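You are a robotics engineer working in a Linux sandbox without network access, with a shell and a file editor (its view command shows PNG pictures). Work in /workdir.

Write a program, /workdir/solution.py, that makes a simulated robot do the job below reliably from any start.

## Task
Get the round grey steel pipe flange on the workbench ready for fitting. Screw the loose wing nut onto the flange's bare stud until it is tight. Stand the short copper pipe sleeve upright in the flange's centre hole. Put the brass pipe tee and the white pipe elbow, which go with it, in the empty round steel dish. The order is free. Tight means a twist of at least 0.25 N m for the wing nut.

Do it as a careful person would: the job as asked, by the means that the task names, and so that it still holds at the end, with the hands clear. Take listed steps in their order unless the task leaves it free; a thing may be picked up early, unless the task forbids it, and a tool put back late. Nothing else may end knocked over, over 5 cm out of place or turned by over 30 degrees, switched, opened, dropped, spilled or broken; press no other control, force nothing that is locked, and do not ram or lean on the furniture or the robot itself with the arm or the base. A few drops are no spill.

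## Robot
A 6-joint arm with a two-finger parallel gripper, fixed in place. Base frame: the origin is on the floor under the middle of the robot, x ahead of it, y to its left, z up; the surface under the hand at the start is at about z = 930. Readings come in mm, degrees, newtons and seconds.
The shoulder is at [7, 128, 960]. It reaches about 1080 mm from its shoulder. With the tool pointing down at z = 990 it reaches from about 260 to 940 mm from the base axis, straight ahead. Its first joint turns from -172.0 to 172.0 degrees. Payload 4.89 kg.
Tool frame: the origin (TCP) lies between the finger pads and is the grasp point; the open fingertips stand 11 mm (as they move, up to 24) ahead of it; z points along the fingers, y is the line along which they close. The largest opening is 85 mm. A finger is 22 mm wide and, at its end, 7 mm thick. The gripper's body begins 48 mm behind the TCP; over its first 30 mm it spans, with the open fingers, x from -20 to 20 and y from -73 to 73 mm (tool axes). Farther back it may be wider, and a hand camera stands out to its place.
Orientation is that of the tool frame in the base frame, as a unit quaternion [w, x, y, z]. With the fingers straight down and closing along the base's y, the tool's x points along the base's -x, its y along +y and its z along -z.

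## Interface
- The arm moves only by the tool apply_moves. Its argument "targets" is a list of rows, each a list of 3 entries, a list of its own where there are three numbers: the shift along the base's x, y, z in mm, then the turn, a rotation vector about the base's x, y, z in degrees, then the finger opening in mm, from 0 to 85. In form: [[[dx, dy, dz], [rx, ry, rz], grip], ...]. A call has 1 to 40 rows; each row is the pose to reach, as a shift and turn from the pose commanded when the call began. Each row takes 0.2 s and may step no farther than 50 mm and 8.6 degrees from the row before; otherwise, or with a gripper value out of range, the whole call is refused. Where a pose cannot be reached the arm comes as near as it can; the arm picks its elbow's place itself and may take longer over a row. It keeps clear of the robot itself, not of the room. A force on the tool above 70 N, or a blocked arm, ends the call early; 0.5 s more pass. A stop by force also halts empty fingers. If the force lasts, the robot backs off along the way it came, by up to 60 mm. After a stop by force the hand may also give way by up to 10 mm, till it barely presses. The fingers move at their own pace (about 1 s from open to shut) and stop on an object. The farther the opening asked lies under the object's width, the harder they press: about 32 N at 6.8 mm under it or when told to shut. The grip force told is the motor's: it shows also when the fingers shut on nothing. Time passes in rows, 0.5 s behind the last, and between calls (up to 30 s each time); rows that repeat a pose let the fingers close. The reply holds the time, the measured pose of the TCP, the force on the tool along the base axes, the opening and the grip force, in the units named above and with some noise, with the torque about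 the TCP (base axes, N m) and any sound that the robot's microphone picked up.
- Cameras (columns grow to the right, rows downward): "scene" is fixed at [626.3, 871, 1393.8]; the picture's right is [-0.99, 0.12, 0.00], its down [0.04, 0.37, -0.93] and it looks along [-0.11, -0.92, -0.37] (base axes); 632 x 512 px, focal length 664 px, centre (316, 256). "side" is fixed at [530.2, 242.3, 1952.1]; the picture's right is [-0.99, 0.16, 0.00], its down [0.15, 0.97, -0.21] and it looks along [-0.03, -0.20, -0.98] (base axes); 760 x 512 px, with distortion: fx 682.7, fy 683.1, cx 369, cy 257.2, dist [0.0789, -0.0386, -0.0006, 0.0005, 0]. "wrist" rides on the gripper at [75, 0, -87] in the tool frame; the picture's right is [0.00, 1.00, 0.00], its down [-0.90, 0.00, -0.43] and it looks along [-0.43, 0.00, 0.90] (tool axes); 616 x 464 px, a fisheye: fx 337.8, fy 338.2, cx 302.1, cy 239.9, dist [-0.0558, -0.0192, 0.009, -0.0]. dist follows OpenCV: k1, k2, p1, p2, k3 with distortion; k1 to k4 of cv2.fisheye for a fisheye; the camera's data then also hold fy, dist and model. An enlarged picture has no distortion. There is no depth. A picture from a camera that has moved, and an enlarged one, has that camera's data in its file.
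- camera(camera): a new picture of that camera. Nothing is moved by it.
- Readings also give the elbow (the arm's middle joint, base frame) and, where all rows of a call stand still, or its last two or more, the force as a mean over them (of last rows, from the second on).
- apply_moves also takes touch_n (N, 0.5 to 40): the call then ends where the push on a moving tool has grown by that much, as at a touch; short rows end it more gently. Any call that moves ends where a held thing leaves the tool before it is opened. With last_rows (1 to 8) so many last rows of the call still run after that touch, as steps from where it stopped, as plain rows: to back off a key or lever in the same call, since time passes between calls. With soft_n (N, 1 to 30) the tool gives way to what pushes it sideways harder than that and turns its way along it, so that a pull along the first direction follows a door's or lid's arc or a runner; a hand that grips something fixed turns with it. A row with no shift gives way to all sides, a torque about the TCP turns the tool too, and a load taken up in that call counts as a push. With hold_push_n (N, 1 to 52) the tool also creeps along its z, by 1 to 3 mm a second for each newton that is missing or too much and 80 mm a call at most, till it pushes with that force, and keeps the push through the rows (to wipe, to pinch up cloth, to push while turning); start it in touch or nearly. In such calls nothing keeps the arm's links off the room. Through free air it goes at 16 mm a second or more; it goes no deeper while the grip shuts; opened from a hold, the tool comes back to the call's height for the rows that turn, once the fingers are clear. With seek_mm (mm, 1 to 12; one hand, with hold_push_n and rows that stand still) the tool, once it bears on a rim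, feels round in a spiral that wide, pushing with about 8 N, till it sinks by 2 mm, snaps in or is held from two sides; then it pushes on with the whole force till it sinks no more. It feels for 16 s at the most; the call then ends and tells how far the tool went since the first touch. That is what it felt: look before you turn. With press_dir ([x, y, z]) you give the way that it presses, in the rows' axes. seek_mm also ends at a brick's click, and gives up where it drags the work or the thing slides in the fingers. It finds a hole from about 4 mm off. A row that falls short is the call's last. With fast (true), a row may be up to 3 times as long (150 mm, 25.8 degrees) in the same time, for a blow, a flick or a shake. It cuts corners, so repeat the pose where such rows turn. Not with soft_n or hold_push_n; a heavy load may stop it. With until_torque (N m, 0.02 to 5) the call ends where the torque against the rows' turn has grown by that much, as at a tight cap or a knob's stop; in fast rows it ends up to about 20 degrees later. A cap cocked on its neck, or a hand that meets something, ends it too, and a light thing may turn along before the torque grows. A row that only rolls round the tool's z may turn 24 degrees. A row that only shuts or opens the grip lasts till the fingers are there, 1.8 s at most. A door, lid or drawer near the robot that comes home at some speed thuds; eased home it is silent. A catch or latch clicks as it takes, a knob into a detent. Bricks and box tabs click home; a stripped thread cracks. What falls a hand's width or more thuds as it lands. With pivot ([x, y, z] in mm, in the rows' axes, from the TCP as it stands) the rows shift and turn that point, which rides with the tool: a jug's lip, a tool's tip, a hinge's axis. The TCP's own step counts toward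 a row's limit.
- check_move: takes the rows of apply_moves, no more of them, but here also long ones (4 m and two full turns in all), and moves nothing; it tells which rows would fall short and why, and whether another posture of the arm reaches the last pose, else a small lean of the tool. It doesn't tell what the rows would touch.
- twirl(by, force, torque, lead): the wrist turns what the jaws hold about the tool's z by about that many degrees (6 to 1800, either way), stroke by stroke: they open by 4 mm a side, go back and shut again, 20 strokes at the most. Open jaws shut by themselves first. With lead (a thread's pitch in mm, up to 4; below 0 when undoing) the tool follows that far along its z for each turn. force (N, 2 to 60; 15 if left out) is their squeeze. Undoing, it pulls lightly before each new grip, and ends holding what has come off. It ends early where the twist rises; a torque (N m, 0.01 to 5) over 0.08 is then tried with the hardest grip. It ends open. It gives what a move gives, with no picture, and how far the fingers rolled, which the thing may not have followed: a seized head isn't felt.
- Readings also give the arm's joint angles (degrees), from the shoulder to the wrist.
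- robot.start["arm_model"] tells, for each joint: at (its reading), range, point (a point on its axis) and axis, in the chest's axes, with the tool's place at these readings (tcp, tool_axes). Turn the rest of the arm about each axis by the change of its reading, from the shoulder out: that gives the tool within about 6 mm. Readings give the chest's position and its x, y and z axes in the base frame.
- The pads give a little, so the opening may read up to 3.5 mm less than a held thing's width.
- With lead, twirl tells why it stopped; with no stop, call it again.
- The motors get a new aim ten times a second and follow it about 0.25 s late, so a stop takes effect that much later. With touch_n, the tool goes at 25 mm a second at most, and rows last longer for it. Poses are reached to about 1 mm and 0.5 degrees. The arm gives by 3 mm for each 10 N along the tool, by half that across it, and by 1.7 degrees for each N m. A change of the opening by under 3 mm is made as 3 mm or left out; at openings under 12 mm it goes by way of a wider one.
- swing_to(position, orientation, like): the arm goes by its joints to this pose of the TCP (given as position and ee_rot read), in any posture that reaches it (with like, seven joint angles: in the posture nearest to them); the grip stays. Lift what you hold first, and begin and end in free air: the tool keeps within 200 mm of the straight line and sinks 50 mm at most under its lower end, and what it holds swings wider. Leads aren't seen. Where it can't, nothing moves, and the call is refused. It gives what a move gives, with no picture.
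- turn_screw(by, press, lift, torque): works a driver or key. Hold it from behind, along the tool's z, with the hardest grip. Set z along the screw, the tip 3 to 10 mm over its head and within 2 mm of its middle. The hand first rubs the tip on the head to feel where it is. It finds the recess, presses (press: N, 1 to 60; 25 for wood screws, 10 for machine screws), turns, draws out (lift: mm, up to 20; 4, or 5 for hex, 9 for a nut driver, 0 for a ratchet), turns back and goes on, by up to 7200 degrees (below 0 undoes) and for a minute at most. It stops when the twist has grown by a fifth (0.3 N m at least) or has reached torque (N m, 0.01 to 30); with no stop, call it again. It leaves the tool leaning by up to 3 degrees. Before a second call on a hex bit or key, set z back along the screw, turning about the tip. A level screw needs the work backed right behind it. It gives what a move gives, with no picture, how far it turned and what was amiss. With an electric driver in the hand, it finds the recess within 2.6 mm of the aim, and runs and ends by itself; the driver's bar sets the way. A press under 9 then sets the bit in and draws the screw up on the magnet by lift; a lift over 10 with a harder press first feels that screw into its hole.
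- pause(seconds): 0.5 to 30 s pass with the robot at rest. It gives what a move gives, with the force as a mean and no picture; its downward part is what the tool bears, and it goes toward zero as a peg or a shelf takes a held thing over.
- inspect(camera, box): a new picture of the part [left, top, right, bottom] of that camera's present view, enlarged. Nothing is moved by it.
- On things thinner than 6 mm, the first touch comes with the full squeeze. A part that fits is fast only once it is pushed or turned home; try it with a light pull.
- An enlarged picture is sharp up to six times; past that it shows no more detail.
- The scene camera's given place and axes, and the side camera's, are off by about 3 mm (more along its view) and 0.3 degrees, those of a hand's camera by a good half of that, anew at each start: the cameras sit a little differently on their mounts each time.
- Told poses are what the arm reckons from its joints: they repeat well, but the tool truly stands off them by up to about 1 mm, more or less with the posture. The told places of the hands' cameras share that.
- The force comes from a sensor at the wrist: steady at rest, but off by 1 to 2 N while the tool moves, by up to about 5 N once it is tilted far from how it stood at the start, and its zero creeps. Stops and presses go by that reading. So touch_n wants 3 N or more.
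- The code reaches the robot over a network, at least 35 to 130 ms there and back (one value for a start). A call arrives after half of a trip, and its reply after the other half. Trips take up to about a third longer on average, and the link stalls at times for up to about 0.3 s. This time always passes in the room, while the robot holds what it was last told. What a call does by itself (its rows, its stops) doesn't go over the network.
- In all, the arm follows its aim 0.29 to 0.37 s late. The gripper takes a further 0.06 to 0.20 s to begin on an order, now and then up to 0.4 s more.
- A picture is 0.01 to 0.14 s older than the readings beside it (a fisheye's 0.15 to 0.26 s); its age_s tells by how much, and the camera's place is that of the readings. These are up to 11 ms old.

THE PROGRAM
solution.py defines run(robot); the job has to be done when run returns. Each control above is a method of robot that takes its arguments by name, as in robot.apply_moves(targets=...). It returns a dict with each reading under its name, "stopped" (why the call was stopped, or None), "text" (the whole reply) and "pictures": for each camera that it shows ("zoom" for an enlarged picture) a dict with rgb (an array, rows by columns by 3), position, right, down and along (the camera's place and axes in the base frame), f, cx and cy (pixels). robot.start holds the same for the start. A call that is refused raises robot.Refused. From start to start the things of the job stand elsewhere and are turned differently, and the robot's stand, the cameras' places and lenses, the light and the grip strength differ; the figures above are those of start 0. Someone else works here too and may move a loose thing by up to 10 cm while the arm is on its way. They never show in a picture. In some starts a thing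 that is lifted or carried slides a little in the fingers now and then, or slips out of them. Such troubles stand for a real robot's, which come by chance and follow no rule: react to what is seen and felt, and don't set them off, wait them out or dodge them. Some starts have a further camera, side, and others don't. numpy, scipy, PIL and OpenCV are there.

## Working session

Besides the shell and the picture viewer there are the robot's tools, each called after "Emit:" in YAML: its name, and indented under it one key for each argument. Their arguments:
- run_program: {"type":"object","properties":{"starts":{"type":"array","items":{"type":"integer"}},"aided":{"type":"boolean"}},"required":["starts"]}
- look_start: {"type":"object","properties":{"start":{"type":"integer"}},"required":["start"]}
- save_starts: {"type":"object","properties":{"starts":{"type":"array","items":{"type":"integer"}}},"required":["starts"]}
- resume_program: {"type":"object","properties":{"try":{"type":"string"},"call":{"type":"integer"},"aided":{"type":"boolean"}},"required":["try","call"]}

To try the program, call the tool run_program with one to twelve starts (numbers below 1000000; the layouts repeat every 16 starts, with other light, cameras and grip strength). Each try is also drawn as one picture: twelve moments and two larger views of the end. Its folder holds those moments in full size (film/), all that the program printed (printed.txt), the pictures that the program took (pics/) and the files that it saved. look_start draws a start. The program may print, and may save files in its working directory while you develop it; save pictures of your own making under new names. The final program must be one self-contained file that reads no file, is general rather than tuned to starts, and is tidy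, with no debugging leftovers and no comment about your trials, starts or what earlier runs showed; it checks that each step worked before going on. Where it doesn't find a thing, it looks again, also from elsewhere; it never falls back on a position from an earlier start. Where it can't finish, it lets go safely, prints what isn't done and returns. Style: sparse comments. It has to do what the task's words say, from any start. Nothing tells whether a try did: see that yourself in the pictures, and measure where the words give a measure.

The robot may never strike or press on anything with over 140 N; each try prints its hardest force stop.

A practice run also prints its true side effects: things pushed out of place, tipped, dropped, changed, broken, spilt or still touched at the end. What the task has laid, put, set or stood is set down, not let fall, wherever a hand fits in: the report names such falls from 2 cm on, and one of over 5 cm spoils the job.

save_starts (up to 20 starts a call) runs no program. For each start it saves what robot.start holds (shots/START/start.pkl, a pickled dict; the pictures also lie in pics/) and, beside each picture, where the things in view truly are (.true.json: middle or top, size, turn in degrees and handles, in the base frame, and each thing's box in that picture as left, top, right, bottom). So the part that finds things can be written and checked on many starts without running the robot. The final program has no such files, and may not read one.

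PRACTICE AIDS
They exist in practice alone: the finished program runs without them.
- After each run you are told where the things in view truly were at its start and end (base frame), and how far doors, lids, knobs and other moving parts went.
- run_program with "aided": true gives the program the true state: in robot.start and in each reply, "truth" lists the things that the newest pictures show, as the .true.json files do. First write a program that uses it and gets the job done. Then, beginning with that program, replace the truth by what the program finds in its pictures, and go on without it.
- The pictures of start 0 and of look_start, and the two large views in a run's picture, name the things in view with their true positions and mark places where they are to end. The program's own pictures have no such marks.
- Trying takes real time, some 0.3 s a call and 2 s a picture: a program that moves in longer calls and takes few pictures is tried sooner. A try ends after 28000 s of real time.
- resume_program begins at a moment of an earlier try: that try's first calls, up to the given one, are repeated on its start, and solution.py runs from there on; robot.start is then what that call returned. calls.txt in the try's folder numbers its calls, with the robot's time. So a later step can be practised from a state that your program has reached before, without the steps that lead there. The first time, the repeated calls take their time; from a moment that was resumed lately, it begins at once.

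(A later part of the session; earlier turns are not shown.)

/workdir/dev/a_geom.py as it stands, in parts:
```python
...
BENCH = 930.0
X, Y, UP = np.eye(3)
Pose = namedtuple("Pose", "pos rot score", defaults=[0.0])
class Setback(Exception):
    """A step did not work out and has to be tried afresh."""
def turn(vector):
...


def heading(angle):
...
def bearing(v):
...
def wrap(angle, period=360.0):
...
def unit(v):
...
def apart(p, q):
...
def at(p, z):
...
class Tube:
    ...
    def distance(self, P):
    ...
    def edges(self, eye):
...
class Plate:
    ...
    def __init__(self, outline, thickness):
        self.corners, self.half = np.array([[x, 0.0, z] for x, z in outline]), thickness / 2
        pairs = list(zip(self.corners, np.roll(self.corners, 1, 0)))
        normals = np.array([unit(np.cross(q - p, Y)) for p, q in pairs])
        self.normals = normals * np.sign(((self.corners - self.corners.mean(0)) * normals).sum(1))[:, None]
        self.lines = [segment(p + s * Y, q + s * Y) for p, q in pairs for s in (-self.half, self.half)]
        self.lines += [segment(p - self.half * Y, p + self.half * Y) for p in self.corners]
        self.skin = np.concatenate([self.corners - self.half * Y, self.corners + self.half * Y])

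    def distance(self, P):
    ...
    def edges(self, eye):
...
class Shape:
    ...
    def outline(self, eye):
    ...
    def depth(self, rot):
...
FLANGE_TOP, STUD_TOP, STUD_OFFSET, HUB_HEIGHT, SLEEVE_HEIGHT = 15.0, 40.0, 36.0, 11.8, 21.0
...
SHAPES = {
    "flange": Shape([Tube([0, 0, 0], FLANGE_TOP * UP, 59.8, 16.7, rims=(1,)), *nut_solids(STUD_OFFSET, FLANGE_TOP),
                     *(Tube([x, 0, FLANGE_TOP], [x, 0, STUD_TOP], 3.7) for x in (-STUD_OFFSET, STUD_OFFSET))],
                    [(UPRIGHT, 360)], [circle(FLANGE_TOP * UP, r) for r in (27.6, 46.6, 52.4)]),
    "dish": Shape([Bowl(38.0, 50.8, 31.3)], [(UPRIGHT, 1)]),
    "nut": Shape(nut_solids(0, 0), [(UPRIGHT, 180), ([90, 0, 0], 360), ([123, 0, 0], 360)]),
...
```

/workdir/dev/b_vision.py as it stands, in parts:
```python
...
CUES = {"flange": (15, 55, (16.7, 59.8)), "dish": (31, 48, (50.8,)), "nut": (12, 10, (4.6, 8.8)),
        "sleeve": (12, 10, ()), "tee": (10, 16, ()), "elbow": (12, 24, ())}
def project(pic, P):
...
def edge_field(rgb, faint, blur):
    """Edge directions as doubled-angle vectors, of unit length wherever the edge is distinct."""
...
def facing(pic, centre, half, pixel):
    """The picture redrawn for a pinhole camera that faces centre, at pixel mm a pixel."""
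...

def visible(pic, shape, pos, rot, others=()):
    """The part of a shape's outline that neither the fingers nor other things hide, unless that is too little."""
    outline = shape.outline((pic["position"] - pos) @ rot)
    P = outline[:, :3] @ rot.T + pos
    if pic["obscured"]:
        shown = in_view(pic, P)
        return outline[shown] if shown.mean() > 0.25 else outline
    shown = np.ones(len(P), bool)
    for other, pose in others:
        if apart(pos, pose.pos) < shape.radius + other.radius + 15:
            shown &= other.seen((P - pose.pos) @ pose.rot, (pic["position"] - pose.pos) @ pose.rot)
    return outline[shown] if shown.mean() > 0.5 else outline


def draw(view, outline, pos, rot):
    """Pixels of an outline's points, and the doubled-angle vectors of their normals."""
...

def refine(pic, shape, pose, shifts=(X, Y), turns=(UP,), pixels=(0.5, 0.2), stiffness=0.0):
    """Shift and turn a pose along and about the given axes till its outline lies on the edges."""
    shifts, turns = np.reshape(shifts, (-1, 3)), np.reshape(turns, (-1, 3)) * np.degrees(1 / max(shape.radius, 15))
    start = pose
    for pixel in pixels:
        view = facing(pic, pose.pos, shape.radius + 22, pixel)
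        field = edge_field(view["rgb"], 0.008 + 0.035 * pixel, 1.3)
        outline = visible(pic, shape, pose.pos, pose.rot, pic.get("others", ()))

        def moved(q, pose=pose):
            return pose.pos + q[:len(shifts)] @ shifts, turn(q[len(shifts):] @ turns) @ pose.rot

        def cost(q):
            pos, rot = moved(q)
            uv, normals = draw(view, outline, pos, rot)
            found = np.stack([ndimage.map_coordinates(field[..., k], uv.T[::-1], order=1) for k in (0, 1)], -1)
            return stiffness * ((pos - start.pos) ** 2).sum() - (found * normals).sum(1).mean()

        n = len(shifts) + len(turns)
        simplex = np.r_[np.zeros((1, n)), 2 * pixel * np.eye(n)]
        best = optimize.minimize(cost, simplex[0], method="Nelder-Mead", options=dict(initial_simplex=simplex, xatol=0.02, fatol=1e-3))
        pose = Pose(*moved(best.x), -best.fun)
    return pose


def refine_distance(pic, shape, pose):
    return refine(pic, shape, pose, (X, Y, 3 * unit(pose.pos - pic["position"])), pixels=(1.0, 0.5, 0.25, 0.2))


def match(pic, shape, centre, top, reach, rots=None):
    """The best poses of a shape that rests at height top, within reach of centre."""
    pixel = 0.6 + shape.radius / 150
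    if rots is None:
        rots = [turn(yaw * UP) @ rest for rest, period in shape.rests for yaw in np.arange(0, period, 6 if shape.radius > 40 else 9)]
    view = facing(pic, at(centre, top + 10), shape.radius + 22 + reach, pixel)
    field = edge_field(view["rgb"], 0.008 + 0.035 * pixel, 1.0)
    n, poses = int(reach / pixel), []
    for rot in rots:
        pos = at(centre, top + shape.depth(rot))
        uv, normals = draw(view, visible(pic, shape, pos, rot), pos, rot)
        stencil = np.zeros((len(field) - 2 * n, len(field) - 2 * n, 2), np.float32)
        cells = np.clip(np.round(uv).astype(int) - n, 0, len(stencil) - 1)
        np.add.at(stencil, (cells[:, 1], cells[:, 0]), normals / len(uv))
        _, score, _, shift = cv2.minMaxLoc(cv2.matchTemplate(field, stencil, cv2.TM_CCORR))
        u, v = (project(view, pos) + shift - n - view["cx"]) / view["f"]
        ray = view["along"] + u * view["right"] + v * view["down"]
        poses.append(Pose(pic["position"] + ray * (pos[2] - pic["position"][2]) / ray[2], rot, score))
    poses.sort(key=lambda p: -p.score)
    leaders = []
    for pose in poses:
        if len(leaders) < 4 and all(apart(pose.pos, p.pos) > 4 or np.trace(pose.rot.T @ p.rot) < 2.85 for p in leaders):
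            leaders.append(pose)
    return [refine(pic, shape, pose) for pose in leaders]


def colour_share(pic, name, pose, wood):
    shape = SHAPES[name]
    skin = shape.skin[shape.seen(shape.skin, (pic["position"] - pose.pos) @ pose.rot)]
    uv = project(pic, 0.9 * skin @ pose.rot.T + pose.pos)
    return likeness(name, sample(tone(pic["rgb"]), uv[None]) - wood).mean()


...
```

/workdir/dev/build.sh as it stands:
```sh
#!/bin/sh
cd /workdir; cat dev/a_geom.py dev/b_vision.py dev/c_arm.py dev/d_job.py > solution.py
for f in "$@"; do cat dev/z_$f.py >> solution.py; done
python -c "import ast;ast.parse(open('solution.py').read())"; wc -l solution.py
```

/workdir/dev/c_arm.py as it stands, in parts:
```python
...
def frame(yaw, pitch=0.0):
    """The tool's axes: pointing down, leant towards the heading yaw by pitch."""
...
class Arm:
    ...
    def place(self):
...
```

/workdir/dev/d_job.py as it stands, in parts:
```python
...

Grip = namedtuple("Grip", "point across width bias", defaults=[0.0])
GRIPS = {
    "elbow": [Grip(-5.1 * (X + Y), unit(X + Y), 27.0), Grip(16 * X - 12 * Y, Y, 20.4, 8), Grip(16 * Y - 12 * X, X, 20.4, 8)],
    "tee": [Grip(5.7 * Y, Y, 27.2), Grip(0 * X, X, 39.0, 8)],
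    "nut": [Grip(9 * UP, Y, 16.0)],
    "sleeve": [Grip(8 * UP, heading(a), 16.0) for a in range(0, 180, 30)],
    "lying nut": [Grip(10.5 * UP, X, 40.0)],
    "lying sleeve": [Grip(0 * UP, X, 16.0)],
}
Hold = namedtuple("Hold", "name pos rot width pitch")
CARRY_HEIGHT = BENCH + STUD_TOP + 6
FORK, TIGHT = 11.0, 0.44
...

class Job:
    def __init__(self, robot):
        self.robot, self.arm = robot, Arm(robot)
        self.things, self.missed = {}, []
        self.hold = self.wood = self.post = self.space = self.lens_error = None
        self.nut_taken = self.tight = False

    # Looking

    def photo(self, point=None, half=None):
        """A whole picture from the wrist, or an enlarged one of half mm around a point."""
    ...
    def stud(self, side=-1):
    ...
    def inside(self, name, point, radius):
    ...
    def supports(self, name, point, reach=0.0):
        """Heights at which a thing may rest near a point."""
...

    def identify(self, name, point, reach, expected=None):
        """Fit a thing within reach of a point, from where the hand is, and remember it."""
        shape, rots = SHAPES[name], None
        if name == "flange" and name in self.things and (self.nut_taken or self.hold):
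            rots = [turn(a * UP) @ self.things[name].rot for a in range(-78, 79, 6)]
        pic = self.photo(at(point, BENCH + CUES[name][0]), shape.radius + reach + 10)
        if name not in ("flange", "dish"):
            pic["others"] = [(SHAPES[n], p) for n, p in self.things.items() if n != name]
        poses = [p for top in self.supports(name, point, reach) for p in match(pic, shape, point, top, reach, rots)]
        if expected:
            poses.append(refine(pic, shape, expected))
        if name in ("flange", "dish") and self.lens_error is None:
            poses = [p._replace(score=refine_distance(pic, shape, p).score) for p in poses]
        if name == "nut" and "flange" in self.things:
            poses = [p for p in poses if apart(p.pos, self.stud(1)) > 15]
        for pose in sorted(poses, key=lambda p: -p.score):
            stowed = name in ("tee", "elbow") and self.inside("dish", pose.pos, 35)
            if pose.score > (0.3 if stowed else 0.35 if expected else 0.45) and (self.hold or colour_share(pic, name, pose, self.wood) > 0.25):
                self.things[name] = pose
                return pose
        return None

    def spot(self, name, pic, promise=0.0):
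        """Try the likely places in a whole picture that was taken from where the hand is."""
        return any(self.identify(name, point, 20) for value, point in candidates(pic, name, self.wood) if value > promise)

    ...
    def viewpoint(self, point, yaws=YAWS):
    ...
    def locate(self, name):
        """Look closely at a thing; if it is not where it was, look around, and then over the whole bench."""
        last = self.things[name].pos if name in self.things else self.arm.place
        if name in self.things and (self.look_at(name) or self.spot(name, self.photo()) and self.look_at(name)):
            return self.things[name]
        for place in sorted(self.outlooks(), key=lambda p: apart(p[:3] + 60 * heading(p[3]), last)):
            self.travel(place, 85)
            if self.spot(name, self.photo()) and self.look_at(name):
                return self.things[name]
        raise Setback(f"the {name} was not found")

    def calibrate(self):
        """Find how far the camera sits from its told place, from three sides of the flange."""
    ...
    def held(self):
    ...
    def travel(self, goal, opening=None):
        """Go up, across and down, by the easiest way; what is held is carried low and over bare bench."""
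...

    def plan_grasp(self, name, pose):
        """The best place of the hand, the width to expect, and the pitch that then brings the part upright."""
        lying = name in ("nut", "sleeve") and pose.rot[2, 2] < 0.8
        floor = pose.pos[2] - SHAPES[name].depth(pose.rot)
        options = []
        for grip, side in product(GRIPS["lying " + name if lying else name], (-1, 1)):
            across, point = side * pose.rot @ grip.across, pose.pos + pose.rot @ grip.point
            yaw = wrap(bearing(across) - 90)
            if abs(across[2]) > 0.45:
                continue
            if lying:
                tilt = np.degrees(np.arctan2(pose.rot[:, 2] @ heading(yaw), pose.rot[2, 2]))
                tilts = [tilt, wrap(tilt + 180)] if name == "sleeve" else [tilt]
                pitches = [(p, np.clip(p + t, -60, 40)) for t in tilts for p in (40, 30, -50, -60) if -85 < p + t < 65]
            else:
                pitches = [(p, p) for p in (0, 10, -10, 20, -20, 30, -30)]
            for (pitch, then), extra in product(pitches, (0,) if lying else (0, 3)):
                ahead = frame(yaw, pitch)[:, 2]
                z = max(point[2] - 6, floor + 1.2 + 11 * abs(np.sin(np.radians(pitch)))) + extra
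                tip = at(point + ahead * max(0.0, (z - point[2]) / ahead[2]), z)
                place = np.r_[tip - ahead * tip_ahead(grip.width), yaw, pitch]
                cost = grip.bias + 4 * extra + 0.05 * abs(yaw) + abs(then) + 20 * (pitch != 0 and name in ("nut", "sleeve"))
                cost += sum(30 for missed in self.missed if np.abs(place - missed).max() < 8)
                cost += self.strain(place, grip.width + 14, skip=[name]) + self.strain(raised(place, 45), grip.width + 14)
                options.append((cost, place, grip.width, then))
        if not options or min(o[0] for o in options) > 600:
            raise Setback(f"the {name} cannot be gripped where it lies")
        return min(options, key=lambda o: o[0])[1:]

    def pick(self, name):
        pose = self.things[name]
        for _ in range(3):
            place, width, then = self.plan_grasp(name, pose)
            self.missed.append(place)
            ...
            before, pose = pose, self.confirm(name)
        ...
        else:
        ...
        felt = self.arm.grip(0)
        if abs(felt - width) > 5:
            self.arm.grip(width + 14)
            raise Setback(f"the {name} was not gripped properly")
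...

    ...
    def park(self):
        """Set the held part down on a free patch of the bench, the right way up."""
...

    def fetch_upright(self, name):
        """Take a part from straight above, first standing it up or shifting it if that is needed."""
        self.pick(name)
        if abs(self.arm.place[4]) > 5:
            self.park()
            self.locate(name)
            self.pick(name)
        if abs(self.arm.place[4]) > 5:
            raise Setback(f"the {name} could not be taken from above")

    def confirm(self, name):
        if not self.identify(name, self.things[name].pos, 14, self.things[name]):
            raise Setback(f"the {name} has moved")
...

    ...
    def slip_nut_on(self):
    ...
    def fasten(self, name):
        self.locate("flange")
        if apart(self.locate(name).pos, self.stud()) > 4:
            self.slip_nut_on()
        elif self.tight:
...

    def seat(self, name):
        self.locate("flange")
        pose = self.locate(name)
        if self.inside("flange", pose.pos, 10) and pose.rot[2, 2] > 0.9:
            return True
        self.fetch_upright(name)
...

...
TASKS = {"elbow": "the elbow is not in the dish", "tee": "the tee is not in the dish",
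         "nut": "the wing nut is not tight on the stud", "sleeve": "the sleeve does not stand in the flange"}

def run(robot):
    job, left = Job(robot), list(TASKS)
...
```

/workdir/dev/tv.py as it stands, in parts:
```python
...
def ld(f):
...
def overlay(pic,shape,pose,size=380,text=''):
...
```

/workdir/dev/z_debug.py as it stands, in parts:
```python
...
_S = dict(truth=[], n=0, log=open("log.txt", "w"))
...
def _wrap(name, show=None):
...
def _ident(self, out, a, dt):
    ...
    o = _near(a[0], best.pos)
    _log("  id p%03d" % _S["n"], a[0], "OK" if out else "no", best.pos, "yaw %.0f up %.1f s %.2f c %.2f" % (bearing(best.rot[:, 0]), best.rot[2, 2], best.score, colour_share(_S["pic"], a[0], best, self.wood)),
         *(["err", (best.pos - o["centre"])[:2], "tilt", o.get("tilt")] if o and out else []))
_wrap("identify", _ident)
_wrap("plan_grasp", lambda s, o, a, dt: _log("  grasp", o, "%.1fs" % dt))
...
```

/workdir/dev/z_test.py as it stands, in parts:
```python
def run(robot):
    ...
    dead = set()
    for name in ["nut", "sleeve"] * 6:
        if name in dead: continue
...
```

View /workdir/v/a.jpg

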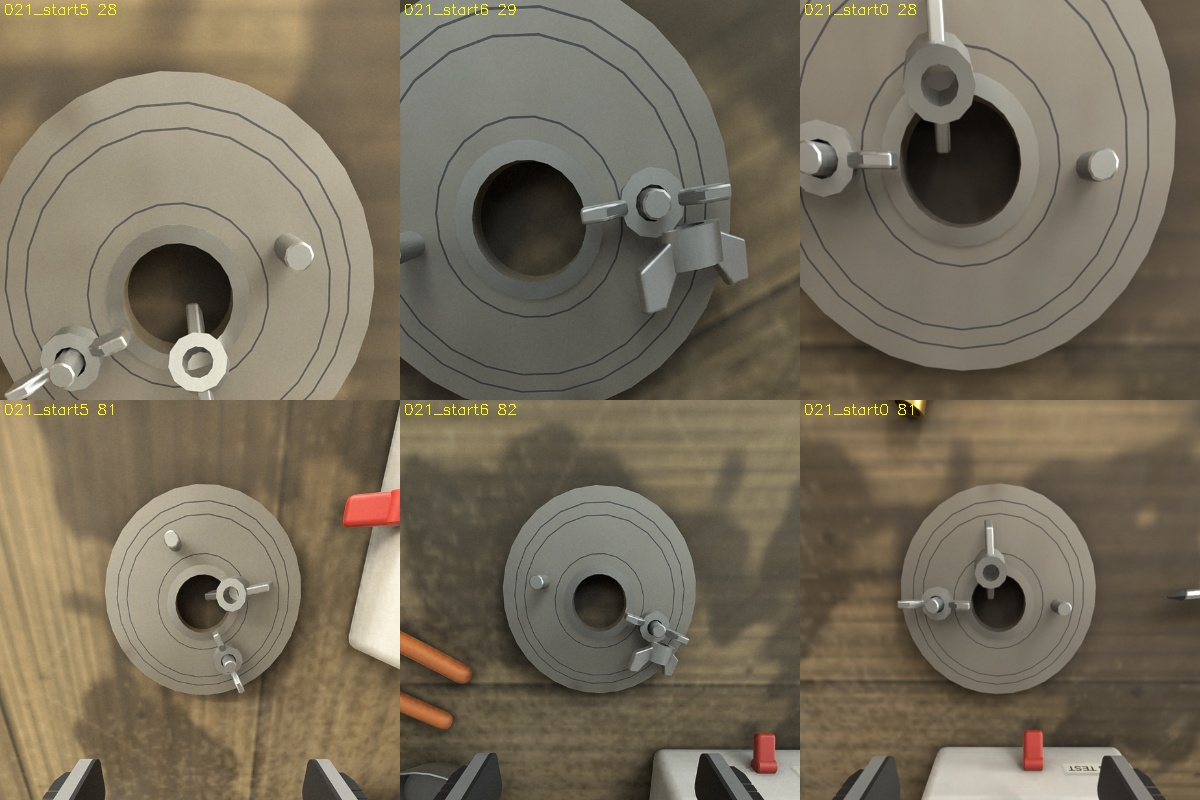

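```bash
cd /workdir; python - <<'E'
s=open('dev/b_vision.py').read()
s=s.replace('''def visible(pic, shape, pos, rot, others=()):''','''def edge_view(pic, centre, half, pixel, blur):
    """A view that faces centre, and its edges, less those that the picture marks as explained."""
    view = facing(pic, centre, half, pixel)
    field = edge_field(view["rgb"], 0.008 + 0.035 * pixel, blur)
    if "explained" in pic:
        P, along = np.split(pic["explained"], 2, 1)
        strokes = project(view, np.stack([P - 1.5 * along, P + 1.5 * along], 1))
        cv2.polylines(field, np.int32(np.round(strokes)), False, (0, 0), round(1.6 / pixel))
    return view, field


def visible(pic, shape, pos, rot, others=()):''')
s=s.replace('''        view = facing(pic, pose.pos, shape.radius + 22, pixel)
        field = edge_field(view["rgb"], 0.008 + 0.035 * pixel, 1.3)
''','''        view, field = edge_view(pic, pose.pos, shape.radius + 22, pixel, 1.3)
''')
s=s.replace('''    view = facing(pic, at(centre, top + 10), shape.radius + 22 + reach, pixel)
    field = edge_field(view["rgb"], 0.008 + 0.035 * pixel, 1.0)
''','''    view, field = edge_view(pic, at(centre, top + 10), shape.radius + 22 + reach, pixel, 1.0)
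''')
s=s.replace("def match(pic, shape, centre, top, reach, rots=None):","def match(pic, shape, centre, top, reach, rots=None, count=4):")
s=s.replace("len(leaders) < 4 and","len(leaders) < count and")
s=s.replace('''def colour_share(''','''def match_tumbled(pic, shape, centre, reach):
    """The best poses of a shape that may lie in any way, on or against other things."""
    known = [(other.outline((pic["position"] - pose.pos) @ pose.rot), pose) for other, pose in pic["others"]]
    if known:
        pic = dict(pic, explained=np.concatenate([np.c_[E[:, :3] @ pose.rot.T + pose.pos, E[:, 3:] @ pose.rot.T] for E, pose in known]))
    rots = [turn(yaw * UP) @ turn(tilt * X) @ turn(spin * UP) for tilt in range(0, 181, 20) for yaw in range(0, 360, 15)
            for spin in np.linspace(0, 360, 1 + int(15 * np.sin(np.radians(tilt))), endpoint=False)]
    return [refine(pic, shape, pose, (X, Y, 3 * unit(pose.pos - pic["position"])), (X, Y, UP), (0.7, 0.4, 0.2), 0.0003)
            for pose in match(pic, shape, centre, BENCH + FLANGE_TOP / 2, reach, rots, 12)]


def colour_share(''')
open('dev/b_vision.py','w').write(s)
E
cat > /tmp/v.py <<'E'
exec(open('/workdir/dev/tv.py').read())
from multiprocessing import Pool
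C=[('021_start5',81,'nut',[725,235,948]),('021_start6',82,'nut',[722,196,953]),('021_start0',81,'nut',[622,200,948]),('020_start6',229,'tee',[687,162,952]),('017_start2',67,'tee',[902,-10,947]),('021_start6',91,'sleeve',[703,195,980]),('017_start0',35,'nut',None),('017_start0',35,'sleeve',None),('017_start0',35,'tee',None)]
def f(c):
    r,n,name,tr=c
    p,th,wood=ld(f'runs/{r}/p{n:03d}.pkl')
    p['others']=[(SHAPES[k],Pose(*v)) for k,v in th.items() if k!=name]
    pt=th['flange'][0] if n in (81,82,35) else np.array(tr,float)
    t=time.time(); P=sorted(match_tumbled(p,SHAPES[name],pt,65 if n in (81,82,35) else 25),key=lambda q:-q.score); b=P[0]
    print(r,n,name,tr,b.pos+b.rot@([0,0,10] if name=='nut' else [0,0,0]),[round(q.score,2) for q in P[:5]],'tilt %.0f'%np.degrees(np.arccos(b.rot[2,2])),round(colour_share(p,name,b,wood),2),round(time.time()-t,1))
    return overlay(p,SHAPES[name],b,300,f'{n} {b.score:.2f}')
ims=Pool(3).map(f,C)
cv2.imwrite('v/a.jpg',np.vstack([np.hstack(ims[i:i+3]) for i in (0,3,6)]))
E
nproc; OMP_NUM_THREADS=1 python /tmp/v.py
```

```text
2
021_start6 82 nut [722, 196, 953] [725.32 196.84 943.59] [np.float64(0.48), np.float64(0.47), np.float64(0.34), np.float64(0.31), np.float64(0.3)] tilt 87 0.93 25.0
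021_start6 91 sleeve [703, 195, 980] [703.76 193.56 951.16] [np.float64(0.33), np.float64(0.31), np.float64(0.31), np.float64(0.31), np.float64(0.31)] tilt 6 0.57 13.8
017_start0 35 sleeve None [644.67 200.45 946.76] [np.float64(0.32), np.float64(0.32), np.float64(0.32), np.float64(0.32), np.float64(0.32)] tilt 98 0.0 22.3
021_start5 81 nut [725, 235, 948] [723.53 240.56 948.59] [np.float64(0.58), np.float64(0.52), np.float64(0.52), np.float64(0.52), np.float64(0.52)] tilt 155 0.99 25.0
017_start2 67 tee [902, -10, 947] [897.52 -11.71 947.6 ] [np.float64(0.71), np.float64(0.7), np.float64(0.54), np.float64(0.54), np.float64(0.54)] tilt 37 0.97 14.7
017_start0 35 tee None [640.52 198.29 966.21] [np.float64(0.39), np.float64(0.38), np.float64(0.34), np.float64(0.34), np.float64(0.32)] tilt 88 0.0 22.1
021_start0 81 nut [622, 200, 948] [621.89 199.69 948.1 ] [np.float64(0.63), np.float64(0.62), np.float64(0.62), np.float64(0.6), np.float64(0.55)] tilt 156 0.96 23.9
020_start6 229 tee [687, 162, 952] [688.95 157.13 954.84] [np.float64(0.72), np.float64(0.72), np.float64(0.72), np.float64(0.72), np.float64(0.71)] tilt 104 0.7 14.6
017_start0 35 nut None [633.34 194.33 943.33] [np.float64(0.27), np.float64(0.26), np.float64(0.24), np.float64(0.23), np.float64(0.22)] tilt 90 0.67 24.1
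```

View /workdir/v/a.jpg

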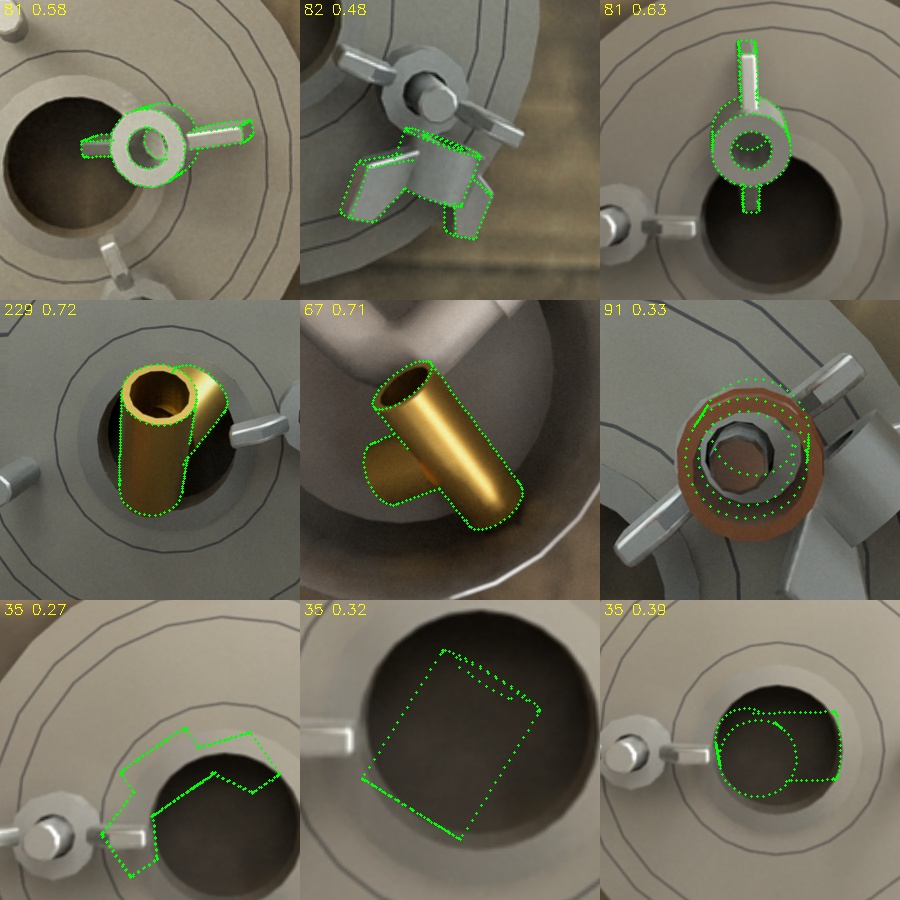

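```bash
cd /workdir; python - <<'E'
s=open('dev/a_geom.py').read()
s=s.replace("self.skin = np.concatenate([self.corners - self.half * Y, self.corners + self.half * Y])",
"self.skin = np.concatenate([np.linspace(p, q, 3, endpoint=False) + s * Y for p, q in pairs for s in (-self.half, self.half)])")
open('dev/a_geom.py','w').write(s)

s=open('dev/b_vision.py').read()
a=s.index('def match_tumbled('); b=s.index('def colour_share(')
s=s[:a]+'''def settle(pic, shape, pose):
    """Slide a pose along the line of sight till it rests on the bench or on another thing."""
    places = pose.pos + np.arange(-25, 40, 0.5)[:, None] * unit(pose.pos - pic["position"])
    P = places[:, None] + shape.skin @ pose.rot.T
    gaps = [P[..., 2] - BENCH] + [other.distance((P - p.pos) @ p.rot) + 0.5 for other, p in pic["others"]]
    return pose._replace(pos=places[np.argmax(np.min(gaps, (0, 2)) < 0)])


def match_tumbled(pic, shape, centre, reach):
    """The best poses of a shape that may lie in any way, on or against other things."""
    known = [(other.outline((pic["position"] - pose.pos) @ pose.rot), pose) for other, pose in pic["others"]]
    if known:
        pic = dict(pic, explained=np.concatenate([np.c_[E[:, :3] @ p.rot.T + p.pos, E[:, 3:] @ p.rot.T] for E, p in known]))
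    rots = [turn(yaw * UP) @ turn(tilt * X) @ turn(spin * UP) for tilt in range(0, 181, 20) for yaw in range(0, 360, 15)
            for spin in np.linspace(0, 360, 1 + int(15 * np.sin(np.radians(tilt))), endpoint=False)]
    poses = match(pic, shape, centre, BENCH + FLANGE_TOP / 2, reach, rots, 12)
    for pixels in ((0.7, 0.4), (0.4, 0.2)):
        poses = [settle(pic, shape, refine(pic, shape, pose, turns=(X, Y, UP), pixels=pixels)) for pose in poses]
    return poses


'''+s[b:]
open('dev/b_vision.py','w').write(s)

s=open('dev/d_job.py').read()
a=s.index('    def identify('); b=s.index('    def spot(')
s=s[:a]+'''    def identify(self, name, point, reach, tumbled=False):
        """Fit a thing within reach of a point, from where the hand is, and remember it."""
        shape, known, rots = SHAPES[name], self.things.get(name), None
        pic = self.photo(at(point, BENCH + CUES[name][0]), shape.radius + reach + 10)
        if name in TASKS:
            pic["others"] = [(SHAPES[n], p) for n, p in self.things.items() if n != name]
        if name == "flange" and known and (self.nut_taken or self.hold):
            rots = [turn(a * UP) @ known.rot for a in range(-78, 79, 6)]
        if tumbled:
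            poses = match_tumbled(pic, shape, point, reach)
        else:
            poses = [p for top in self.supports(name, point, reach) for p in match(pic, shape, point, top, reach, rots)]
        seen_here = known is not None and known.score > 0 and apart(known.pos, point) < reach
        if seen_here:
            poses.append(refine(pic, shape, known))
        if name not in TASKS and self.lens_error is None:
            poses = [p._replace(score=refine_distance(pic, shape, p).score) for p in poses]
        if name == "nut" and "flange" in self.things and not tumbled:
            poses = [p for p in poses if apart(p.pos, self.stud(1)) > 15 or seen_here and apart(p.pos, known.pos) < 4]
        for pose in sorted(poses, key=lambda p: -p.score):
            expected = seen_here and apart(pose.pos, known.pos) < 4 or name in ("tee", "elbow") and self.inside("dish", pose.pos, 35)
            if pose.score > (0.33 if expected else 0.45) and (self.hold or colour_share(pic, name, pose, self.wood) > 0.25):
                self.things[name] = pose
                return pose
        return None

'''+s[b:]
s=s.replace("self.things[name].pos, 14, self.things[name])","self.things[name].pos, 14)")
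s=s.replace('''                return self.things[name]
        raise Setback(f"the {name} was not found")
''','''                return self.things[name]
        if name in TASKS:
            for point in [self.things[n].pos for n in (name, "flange", "dish") if n in self.things]:
                self.travel(self.viewpoint(point), 85)
                if self.identify(name, point, 65, tumbled=True):
                    return self.things[name]
        raise Setback(f"the {name} was not found")
''')
a=s.index('TASKS = '); b=s.index('def run(robot):')
tasks=s[a:b].rstrip()+"\n"; s=s[:a]+s[b:]
s=s.replace('Grip = namedtuple(', tasks+'Grip = namedtuple(')
a=s.index('GRIPS = {'); b=s.index('Hold = namedtuple')
s=s[:a]+'''GRIPS = {
    "elbow": [Grip(-5.1 * (X + Y), unit(X + Y), 27.0), Grip(16 * X - 12 * Y, Y, 20.4, 8), Grip(16 * Y - 12 * X, X, 20.4, 8),
              Grip(-5.1 * (X + Y), UP, 17.2)],
    "tee": [Grip(5.7 * Y, Y, 27.2), Grip(0 * X, X, 39.0, 8), Grip(0 * X, UP, 15.8)],
    "nut": [Grip(9 * UP, Y, 16.0), Grip(14 * UP, X, 40.0, 40)],
    "sleeve": [Grip(8 * UP, heading(a), 16.0) for a in range(0, 180, 30)],
    "tipped nut": [Grip(10.5 * UP, X, 40.0), Grip(6 * UP, Y, 16.0), Grip(8 * UP, UP, 15.0, 20)],
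    "tipped sleeve": [Grip(0 * UP, heading(a), 16.0) for a in range(0, 180, 15)] + [Grip(0 * UP, UP, 21.0, 10)],
}
'''+s[b:]
a=s.index('    def plan_grasp(self, name, pose):'); b=s.index('                ahead = frame(yaw, pitch)[:, 2]')
s=s[:a]+'''    def plan_grasp(self, name, pose):
        """The best place of the hand, the width to expect, and the pitch at which to set the part down."""
        tipped = name in ("nut", "sleeve") and not stands(name, pose)
        floor = pose.pos[2] - SHAPES[name].depth(pose.rot)
        options = []
        for grip, side in product(GRIPS["tipped " + name if tipped else name], (-1, 1)):
            across, point = side * pose.rot @ grip.across, pose.pos + pose.rot @ grip.point
            yaw = wrap(bearing(across) - 90)
            if abs(across[2]) > (0.2 if name == "sleeve" else 0.6):
                continue
            pitches = [(p, p, abs(p) + 100 * tipped + 20 * (p != 0 and name in ("nut", "sleeve"))) for p in (0, 10, -10, 20, -20, 30, -30)]
            if tipped and not grip.across[2]:
                tilt = np.degrees(np.arctan2(pose.rot[:, 2] @ heading(yaw), pose.rot[2, 2]))
                for lean, p in product([tilt, wrap(tilt + 180)] if name == "sleeve" else [tilt], (40, 30, -50, -60)):
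                    if -85 < p + lean < 65 and abs(lean) > 60:
                        pitches.append((p, np.clip(p + lean, -60, 40), abs(p + lean)))
            for (pitch, then, effort), extra in product(pitches, (0, 3)):
'''+s[b:]
s=s.replace('''                cost = grip.bias + 4 * extra + 0.05 * abs(yaw) + abs(then) + 20 * (pitch != 0 and name in ("nut", "sleeve"))
''','''                cost = grip.bias + effort + 50 * abs(across[2]) + (10 if tipped else 4) * extra + 0.05 * abs(yaw)
''')
s=s.replace("        if abs(felt - width) > 5:\n","        if not 0.6 * width < felt < width + 6:\n")
a=s.index('    def fetch_upright(self, name):'); b=s.index('    def confirm(self, name):')
s=s[:a]+'''    def fetch_upright(self, name):
        """Take a part by its round body from straight above, first shifting it or standing it up if that is needed."""
        for _ in range(3):
            self.pick(name)
            if abs(self.arm.place[4]) < 5 and stands(name, self.held()) and abs(self.hold.width - 16) < 3:
                return
            self.park()
            self.locate(name)
        raise Setback(f"the {name} could not be taken from above")

'''+s[b:]
s=s.replace('''class Job:
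''','''def stands(name, pose):
    return (abs(pose.rot[2, 2]) if name == "sleeve" else pose.rot[2, 2]) > 0.95


class Job:
''')
s=s.replace('''self.inside("flange", pose.pos, 10) and pose.rot[2, 2] > 0.9:''','''self.inside("flange", pose.pos, 10) and stands(name, pose):''')
s=s.replace('''        if apart(self.locate(name).pos, self.stud()) > 4:
            self.slip_nut_on()''','''        pose = self.locate(name)
        if apart(pose.pos, self.stud()) > 4 or not stands(name, pose):
            self.slip_nut_on()''')
open('dev/d_job.py','w').write(s)
E
OMP_NUM_THREADS=1 python /tmp/v.py | sed 's/np.float64//g'
```

```text
021_start5 81 nut [725, 235, 948] [719.92 239.27 955.38] [(0.45), (0.45), (0.45), (0.44), (0.44)] tilt 7 0.79 25.1
021_start6 91 sleeve [703, 195, 980] [701.81 193.38 996.9 ] [(0.33), (0.33), (0.32), (0.32), (0.32)] tilt 95 0.12 14.1
017_start0 35 sleeve None [645.44 199.75 939.03] [(0.31), (0.31), (0.31), (0.31), (0.31)] tilt 82 0.0 21.6
021_start0 81 nut [622, 200, 948] [621.8  199.73 948.1 ] [(0.64), (0.63), (0.62), (0.62), (0.54)] tilt 156 0.95 24.7
017_start2 67 tee [902, -10, 947] [897.51 -11.72 948.07] [(0.72), (0.71), (0.53), (0.53), (0.52)] tilt 37 0.97 14.5
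017_start0 35 tee None [642.13 197.01 950.22] [(0.31), (0.3), (0.3), (0.27), (0.27)] tilt 87 0.0 21.9
021_start6 82 nut [722, 196, 953] [716.43 189.68 977.78] [(0.35), (0.35), (0.33), (0.32), (0.3)] tilt 90 0.88 23.4
020_start6 229 tee [687, 162, 952] [689.01 157.15 955.76] [(0.72), (0.71), (0.71), (0.71), (0.63)] tilt 76 0.79 15.6
017_start0 35 nut None [631.68 195.56 964.49] [(0.22), (0.22), (0.21), (0.21), (0.21)] tilt 84 0.72 24.7
```

```bash
cd /workdir; python - <<'E'
import re
s=open('dev/b_vision.py').read()
a=s.index('def refine(pic, shape'); b=s.index('def refine_distance(')
s=s[:a]+'''def refine(pics, shape, pose, shifts=(X, Y), turns=(UP,), pixels=(0.5, 0.2), stiffness=0.0):
    """Shift and turn a pose along and about the given axes till its outline lies on the pictures' edges."""
    shifts, turns = np.reshape(shifts, (-1, 3)), np.reshape(turns, (-1, 3)) * np.degrees(1 / max(shape.radius, 15))
    start = pose
    for pixel in pixels:
        sights = [(*edge_view(pic, pose.pos, shape.radius + 22, pixel, 1.3), visible(pic, shape, pose.pos, pose.rot, pic.get("others", ())))
                  for pic in pics]

        def moved(q, pose=pose):
            return pose.pos + q[:len(shifts)] @ shifts, turn(q[len(shifts):] @ turns) @ pose.rot

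        def cost(q, sights=sights):
            pos, rot = moved(q)
            return stiffness * ((pos - start.pos) ** 2).sum() - np.mean([agreement(*sight, pos, rot) for sight in sights])

        n = len(shifts) + len(turns)
        simplex = np.r_[np.zeros((1, n)), 2 * pixel * np.eye(n)]
        best = optimize.minimize(cost, simplex[0], method="Nelder-Mead", options=dict(initial_simplex=simplex, xatol=0.02, fatol=1e-3))
        pose = Pose(*moved(best.x), -best.fun)
    return pose


'''+s[b:]
s=s.replace('''def refine(pics,''','''def agreement(view, field, outline, pos, rot):
    uv, normals = draw(view, outline, pos, rot)
    found = np.stack([ndimage.map_coordinates(field[..., k], uv.T[::-1], order=1) for k in (0, 1)], -1)
    return (found * normals).sum(1).mean()


def refine(pics,''')
s=s.replace("refine(pic, shape","refine([pic], shape")
a=s.index('def settle('); b=s.index('def colour_share(')
s=s[:a]+'''def match_tumbled(pics, shape, centre, reach):
    """The best poses, by two pictures, of a shape that may lie in any way, on or against other things."""
    rots = [turn(yaw * UP) @ turn(tilt * X) @ turn(spin * UP) for tilt in range(0, 181, 20) for yaw in range(0, 360, 15)
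            for spin in np.linspace(0, 360, 1 + int(15 * np.sin(np.radians(tilt))), endpoint=False)]
    poses = []
    for pic in pics:
        known = [(other.outline((pic["position"] - pose.pos) @ pose.rot), pose) for other, pose in pic["others"]]
        explained = [np.c_[E[:, :3] @ pose.rot.T + pose.pos, E[:, 3:] @ pose.rot.T] for E, pose in known]
        for pose in match(dict(pic, explained=explained), shape, centre, BENCH + FLANGE_TOP / 2, reach, rots, 8):
            ray = unit(pose.pos - pic["position"])
            depths = [refine(pics, shape, pose._replace(pos=pose.pos + d * ray), ray, (), [0.7]) for d in range(-28, 15, 7)]
            poses.append(refine(pics, shape, max(depths, key=lambda p: p.score), (X, Y, UP), (X, Y, UP), (0.7, 0.4, 0.2)))
    return poses


'''+s[b:]
s=s.replace('''    if "explained" in pic:
        P, along = np.split(pic["explained"], 2, 1)
''','''    for outline in pic.get("explained", ()):
        P, along = np.split(outline, 2, 1)
''')
open('dev/b_vision.py','w').write(s)

s=open('dev/d_job.py').read()
s=s.replace("refine(pic, shape","refine([pic], shape")
a=s.index('    def identify('); b=s.index('    def spot(')
s=s[:a]+'''    def close_up(self, name, point, reach):
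        pic = self.photo(at(point, BENCH + CUES[name][0]), SHAPES[name].radius + reach + 10)
        return dict(pic, others=[(SHAPES[n], pose) for n, pose in self.things.items() if n != name and name in TASKS])

    def identify(self, name, point, reach):
        """Fit a thing within reach of a point, from where the hand is, and remember it."""
        shape, known, rots, pic = SHAPES[name], self.things.get(name), None, self.close_up(name, point, reach)
        if name == "flange" and known and (self.nut_taken or self.hold):
            rots = [turn(a * UP) @ known.rot for a in range(-78, 79, 6)]
        poses = [p for top in self.supports(name, point, reach) for p in match(pic, shape, point, top, reach, rots)]
        if known and known.score and apart(known.pos, point) < reach:
            poses.append(refine([pic], shape, known))
        if name not in TASKS and self.lens_error is None:
            poses = [p._replace(score=refine_distance(pic, shape, p).score) for p in poses]
        return self.accept(name, poses, pic)

    def accept(self, name, poses, pic):
        """Remember the best credible pose; less proof is needed where the thing is expected."""
        known = self.things.get(name)
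        for pose in sorted(poses, key=lambda p: -p.score):
            expected = known and known.score and apart(pose.pos, known.pos) < 4
            if name in ("tee", "elbow"):
                expected = expected or self.inside("dish", pose.pos, 35)
            elif name == "nut" and "flange" in self.things and apart(pose.pos + 6 * pose.rot[:, 2], self.stud(1)) < 11:
                continue
            if pose.score > (0.33 if expected else 0.45) and (self.hold or colour_share(pic, name, pose, self.wood) > 0.25):
                self.things[name] = pose
                return pose
        return None

    def search_tumbled(self, name, point):
        pics = []
        for side in (-40, 40):
            self.travel(self.viewpoint(point + side * Y), 85)
            pics.append(self.close_up(name, point, 65))
        return self.accept(name, match_tumbled(pics, SHAPES[name], point, 65), pics[-1])

'''+s[b:]
s=s.replace('''        if name in TASKS:
            for point in [self.things[n].pos for n in (name, "flange", "dish") if n in self.things]:
                self.travel(self.viewpoint(point), 85)
                if self.identify(name, point, 65, tumbled=True):
                    return self.things[name]
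''','''        if name in TASKS and any(self.search_tumbled(name, self.things[n].pos) for n in (name, "flange", "dish") if n in self.things):
            return self.things[name]
''')
open('dev/d_job.py','w').write(s)
s=open('dev/z_debug.py').read()
s=s.replace('''_wrap("identify", _ident)''','''def _acc(self, out, a, dt):
    _S["poses"] = list(a[1]); _ident(self, out, a, dt)
_wrap("accept", _acc)
_wrap("search_tumbled")''')
s=s.replace('''"yaw %.0f up %.1f s''','''"yaw %.0f up %.2f s''')
open('dev/z_debug.py','w').write(s)
s=open('dev/z_test.py').read()
s=s.replace('["nut", "sleeve"] * 6','["nut"] * 7')
open('dev/z_test.py','w').write(s)
E
dev/build.sh debug test
```

```text
1227 solution.py
```

Emit:
run_program:
  starts: [5,6,0]
  aided: true

```text
start 5: the program ran to its end; ended at 373 s after 206 calls; force stops 0; side effects: none; picture: runs/022_start5/film.png
truly, at the start (base frame, mm): steel flange middle [704.0, 234.0, 950.0], turned -64.0 degrees; copper coupling middle [372.0, 217.0, 940.0], turned 72.0 degrees; plastic elbow middle [377.0, 123.0, 940.0], turned -94.0 degrees; parts dish middle [860.0, 20.0, 946.0], turned 180.0 degrees; brass tee middle [535.0, 555.0, 938.0], turned -161.0 degrees; wing nut middle [540.0, 250.0, 940.0], turned 180.0 degrees; drafting lamp post middle [387.0, -220.0, 1198.0], turned to 0.0 degrees (shut -60.0, open 60.0); drafting lamp switch middle [375.0, -172.0, 960.0], turned to -0.0 degrees (shut 0.0, open 50.0)
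truly, at the end (base frame, mm): steel flange middle [704.0, 234.0, 950.0], turned -64.0 degrees; copper coupling middle [372.0, 217.0, 940.0], turned 72.0 degrees; plastic elbow middle [377.0, 123.0, 940.0], turned -94.0 degrees; parts dish middle [860.0, 20.0, 946.0], turned 180.0 degrees; brass tee middle [535.0, 555.0, 938.0], turned -161.0 degrees; wing nut middle [639.0, 206.0, 943.0], turned -134.0 degrees; wing nut middle [720.0, 201.0, 955.0], turned -64.0 degrees; bulb tester switch middle [789.0, 280.0, 958.0], turned to -0.0 degrees (shut 0.0, open 50.0); bulb tester middle [860.0, 280.0, 986.0], turned -90.0 degrees; water pump pliers middle [699.0, -51.0, 938.0], turned -120.0 degrees; cross-head screwdriver middle [680.0, 460.0, 942.0], turned -85.0 degrees; bulb tester cord middle [970.0, 206.0, 1012.0]; light bulb middle [960.0, 80.0, 989.0], turned 180.0 degrees; bulb stand middle [960.0, 80.0, 952.0], turned 180.0 degrees; bulb tester plug middle [1001.0, 200.0, 1168.0], turned -90.0 degrees
truly, parts that move: drafting lamp post turns from -60 (shut) to 60 (open) degrees: 0 at the start, 0 to 0 on the way, 0 at the end; drafting lamp switch turns from 0 (shut) to 50 (open) degrees: -0 at the start, -0 to -0 on the way, -0 at the end; bulb tester switch turns from 0 (shut) to 50 (open) degrees: -0 at the start, -0 to -0 on the way, -0 at the end; right wood screw slides from 0 (shut) to 20 (open) mm: 0 at the start, 0 to 0 on the way, 0 at the end; middle wood screw slides from 0 (shut) to 20 (open) mm: 0 at the start, 0 to 0 on the way, 0 at the end; left wood screw slides from 0 (shut) to 20 (open) mm: 0 at the start, 0 to 0 on the way, 0 at the end; cordless screwdriver bit turns from 0 (shut) to 360 (open) degrees: -0 at the start, -0 to -0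 on the way, -0 at the end; right nail slides from 0 (shut) to 26 (open) mm: 0 at the start, 0 to 0 on the way, 0 at the end
nut dropped (array([ 2.6, 22.4, 18. ]), 155) found up -0.9 s 0.70 p 82
nut dropped (array([94.7, 10.4, 10. ]), 0) found up 1.0 s 0.75 p 91
nut dropped (array([ -4.2, -70.3,  13. ]), 33) found up 1.0 s 0.47 p 97
nut SETBACK the fingers met something beside the nut p 99
nut SETBACK the nut has moved p 101
nut SETBACK the fingers met something beside the nut p 103

start 6: the program ran to its end; ended at 210 s after 124 calls; force stops 0; side effects: wing nut tipped; picture: runs/022_start6/film.png
truly, at the start (base frame, mm): steel flange middle [690.0, 159.0, 950.0], turned 70.0 degrees; copper coupling middle [437.0, 99.0, 940.0], turned -66.0 degrees; plastic elbow middle [423.0, -22.0, 940.0], turned 127.0 degrees; parts dish middle [860.0, 20.0, 946.0], turned -180.0 degrees; brass tee middle [494.0, 190.0, 938.0], turned -141.0 degrees; drafting lamp post middle [387.0, -220.0, 1198.0], turned to 0.0 degrees (shut -60.0, open 60.0); wing nut middle [540.0, 250.0, 940.0], turned -180.0 degrees; wing nut middle [703.0, 193.0, 955.0], turned 70.0 degrees; drafting lamp switch middle [375.0, -171.0, 960.0], turned to -0.0 degrees (shut 0.0, open 50.0); water pump pliers middle [699.0, -51.0, 938.0], turned -120.0 degrees
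truly, at the end (base frame, mm): steel flange middle [690.0, 159.0, 950.0], turned 70.0 degrees; copper coupling middle [437.0, 99.0, 940.0], turned -66.0 degrees; plastic elbow middle [423.0, -22.0, 940.0], turned 127.0 degrees; parts dish middle [860.0, 20.0, 946.0], turned -180.0 degrees; brass tee middle [494.0, 190.0, 938.0], turned -141.0 degrees; wing nut middle [703.0, 193.0, 955.0], turned 70.0 degrees; wing nut middle [697.0, 154.0, 941.0], turned -60.0 degrees; bulb tester switch middle [788.0, 280.0, 958.0], turned to -0.0 degrees (shut 0.0, open 50.0); water pump pliers middle [699.0, -51.0, 938.0], turned -120.0 degrees; bulb tester middle [860.0, 280.0, 986.0], turned -90.0 degrees; light bulb middle [960.0, 80.0, 989.0], turned 180.0 degrees; bulb tester cord middle [969.0, 206.0, 1012.0]; bulb stand middle [960.0, 80.0, 952.0], turned -180.0 degrees; bulb tester plug middle [1001.0, 200.0, 1168.0], turned -90.0 degrees; cross-head screwdriver middle [680.0, 460.0, 942.0], turned -85.0 degrees; glass jar middle [900.0, -160.0, 999.0], turned -100.0 degrees
truly, parts that move: drafting lamp post turns from -60 (shut) to 60 (open) degrees: 0 at the start, 0 to 0 on the way, 0 at the end; drafting lamp switch turns from 0 (shut) to 50 (open) degrees: -0 at the start, -0 to -0 on the way, -0 at the end; bulb tester switch turns from 0 (shut) to 50 (open) degrees: -0 at the start, -0 to -0 on the way, -0 at the end; right wood screw slides from 0 (shut) to 20 (open) mm: 0 at the start, 0 to 0 on the way, 0 at the end; middle wood screw slides from 0 (shut) to 20 (open) mm: 0 at the start, 0 to 0 on the way, 0 at the end; left wood screw slides from 0 (shut) to 20 (open) mm: 0 at the start, 0 to 0 on the way, 0 at the end; cordless screwdriver bit turns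 from 0 (shut) to 360 (open) degrees: -0 at the start, -0 to -0 on the way, -0 at the end; right nail slides from 0 (shut) to 26 (open) mm: 0 at the start, 0 to 0 on the way, 0 at the end
nut dropped (array([ 73.8, -58.3,  10. ]), 0) found up 1.0 s 0.72 p 32
nut dropped (array([-1.8, -7.5, 11. ]), 87) found up 0.0 s 0.42 p 49
nut SETBACK the nut has moved p 51
nut SETBACK the fingers met something beside the nut p 53
nut SETBACK the fingers met something beside the nut p 55

start 0: the program ran to its end; ended at 389 s after 233 calls; force stops 0; side effects: wing nut tipped; picture: runs/022_start0/film.png
truly, at the start (base frame, mm): steel flange middle [643.0, 205.0, 950.0], turned -91.0 degrees; copper coupling middle [511.0, 234.0, 940.0], turned 148.0 degrees; plastic elbow middle [440.0, -59.0, 940.0], turned -107.0 degrees; parts dish middle [820.0, -78.0, 946.0], turned 161.0 degrees; brass tee middle [531.0, 159.0, 938.0], turned 163.0 degrees; wing nut middle [490.0, 200.0, 940.0], turned 180.0 degrees; wing nut middle [642.0, 169.0, 955.0], turned -91.0 degrees; cross-head screwdriver middle [630.0, 410.0, 942.0], turned -85.0 degrees; bulb tester switch middle [738.0, 230.0, 958.0], turned to -0.0 degrees (shut 0.0, open 50.0)
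truly, at the end (base frame, mm): steel flange middle [643.0, 205.0, 950.0], turned -91.0 degrees; copper coupling middle [511.0, 234.0, 940.0], turned 148.0 degrees; plastic elbow middle [440.0, -59.0, 940.0], turned -107.0 degrees; parts dish middle [820.0, -78.0, 946.0], turned 161.0 degrees; brass tee middle [531.0, 159.0, 938.0], turned 163.0 degrees; wing nut middle [560.0, 301.0, 937.0], turned -60.0 degrees; wing nut middle [642.0, 169.0, 955.0], turned -91.0 degrees; bulb tester switch middle [738.0, 230.0, 958.0], turned to -0.0 degrees (shut 0.0, open 50.0); cross-head screwdriver middle [630.0, 410.0, 942.0], turned -85.0 degrees; bulb tester middle [810.0, 230.0, 986.0], turned -90.0 degrees; right wood screw middle [720.0, 610.0, 975.0], slid to 0.0 (shut 0.0, open 20.0); bulb tester cord middle [919.0, 156.0, 1012.0]; bulb tester plug middle [951.0, 150.0, 1168.0], turned -90.0 degrees; middle wood screw middle [720.0, 670.0, 975.0], slid to 0.0 (shut 0.0, open 20.0); water pump pliers middle [649.0, -101.0, 938.0], turned -120.0 degrees; screw board middle [720.0, 670.0, 949.0], turned -90.0 degrees
truly, parts that move: bulb tester switch turns from 0 (shut) to 50 (open) degrees: -0 at the start, -0 to -0 on the way, -0 at the end; drafting lamp post turns from -60 (shut) to 60 (open) degrees: 0 at the start, 0 to 0 on the way, 0 at the end; drafting lamp switch turns from 0 (shut) to 50 (open) degrees: -0 at the start, -0 to -0 on the way, -0 at the end; right wood screw slides from 0 (shut) to 20 (open) mm: 0 at the start, 0 to 0 on the way, 0 at the end; middle wood screw slides from 0 (shut) to 20 (open) mm: 0 at the start, 0 to 0 on the way, 0 at the end; left wood screw slides from 0 (shut) to 20 (open) mm: 0 at the start, 0 to 0 on the way, 0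 at the end; right nail slides from 0 (shut) to 26 (open) mm: 0 at the start, 0 to 0 on the way, 0 at the end; bench light switch turns from 0 (shut) to 50 (open) degrees: -0 at the start, -0 to -0 on the way, -0 at the end
nut dropped (array([  6.8, -20.7,  18. ]), 155) found up -0.9 s 0.65 p 82
nut dropped (array([-93.9, -83.7,   8. ]), 90) found up 0.0 s 0.66 p 95
nut dropped (array([-81.2,  29.6,   7. ]), 123) found up -0.5 s 0.57 p 101
nut SETBACK there is no safe way there p 105
nut SETBACK there is no safe way there p 107
nut SETBACK there is no safe way there p 111
```

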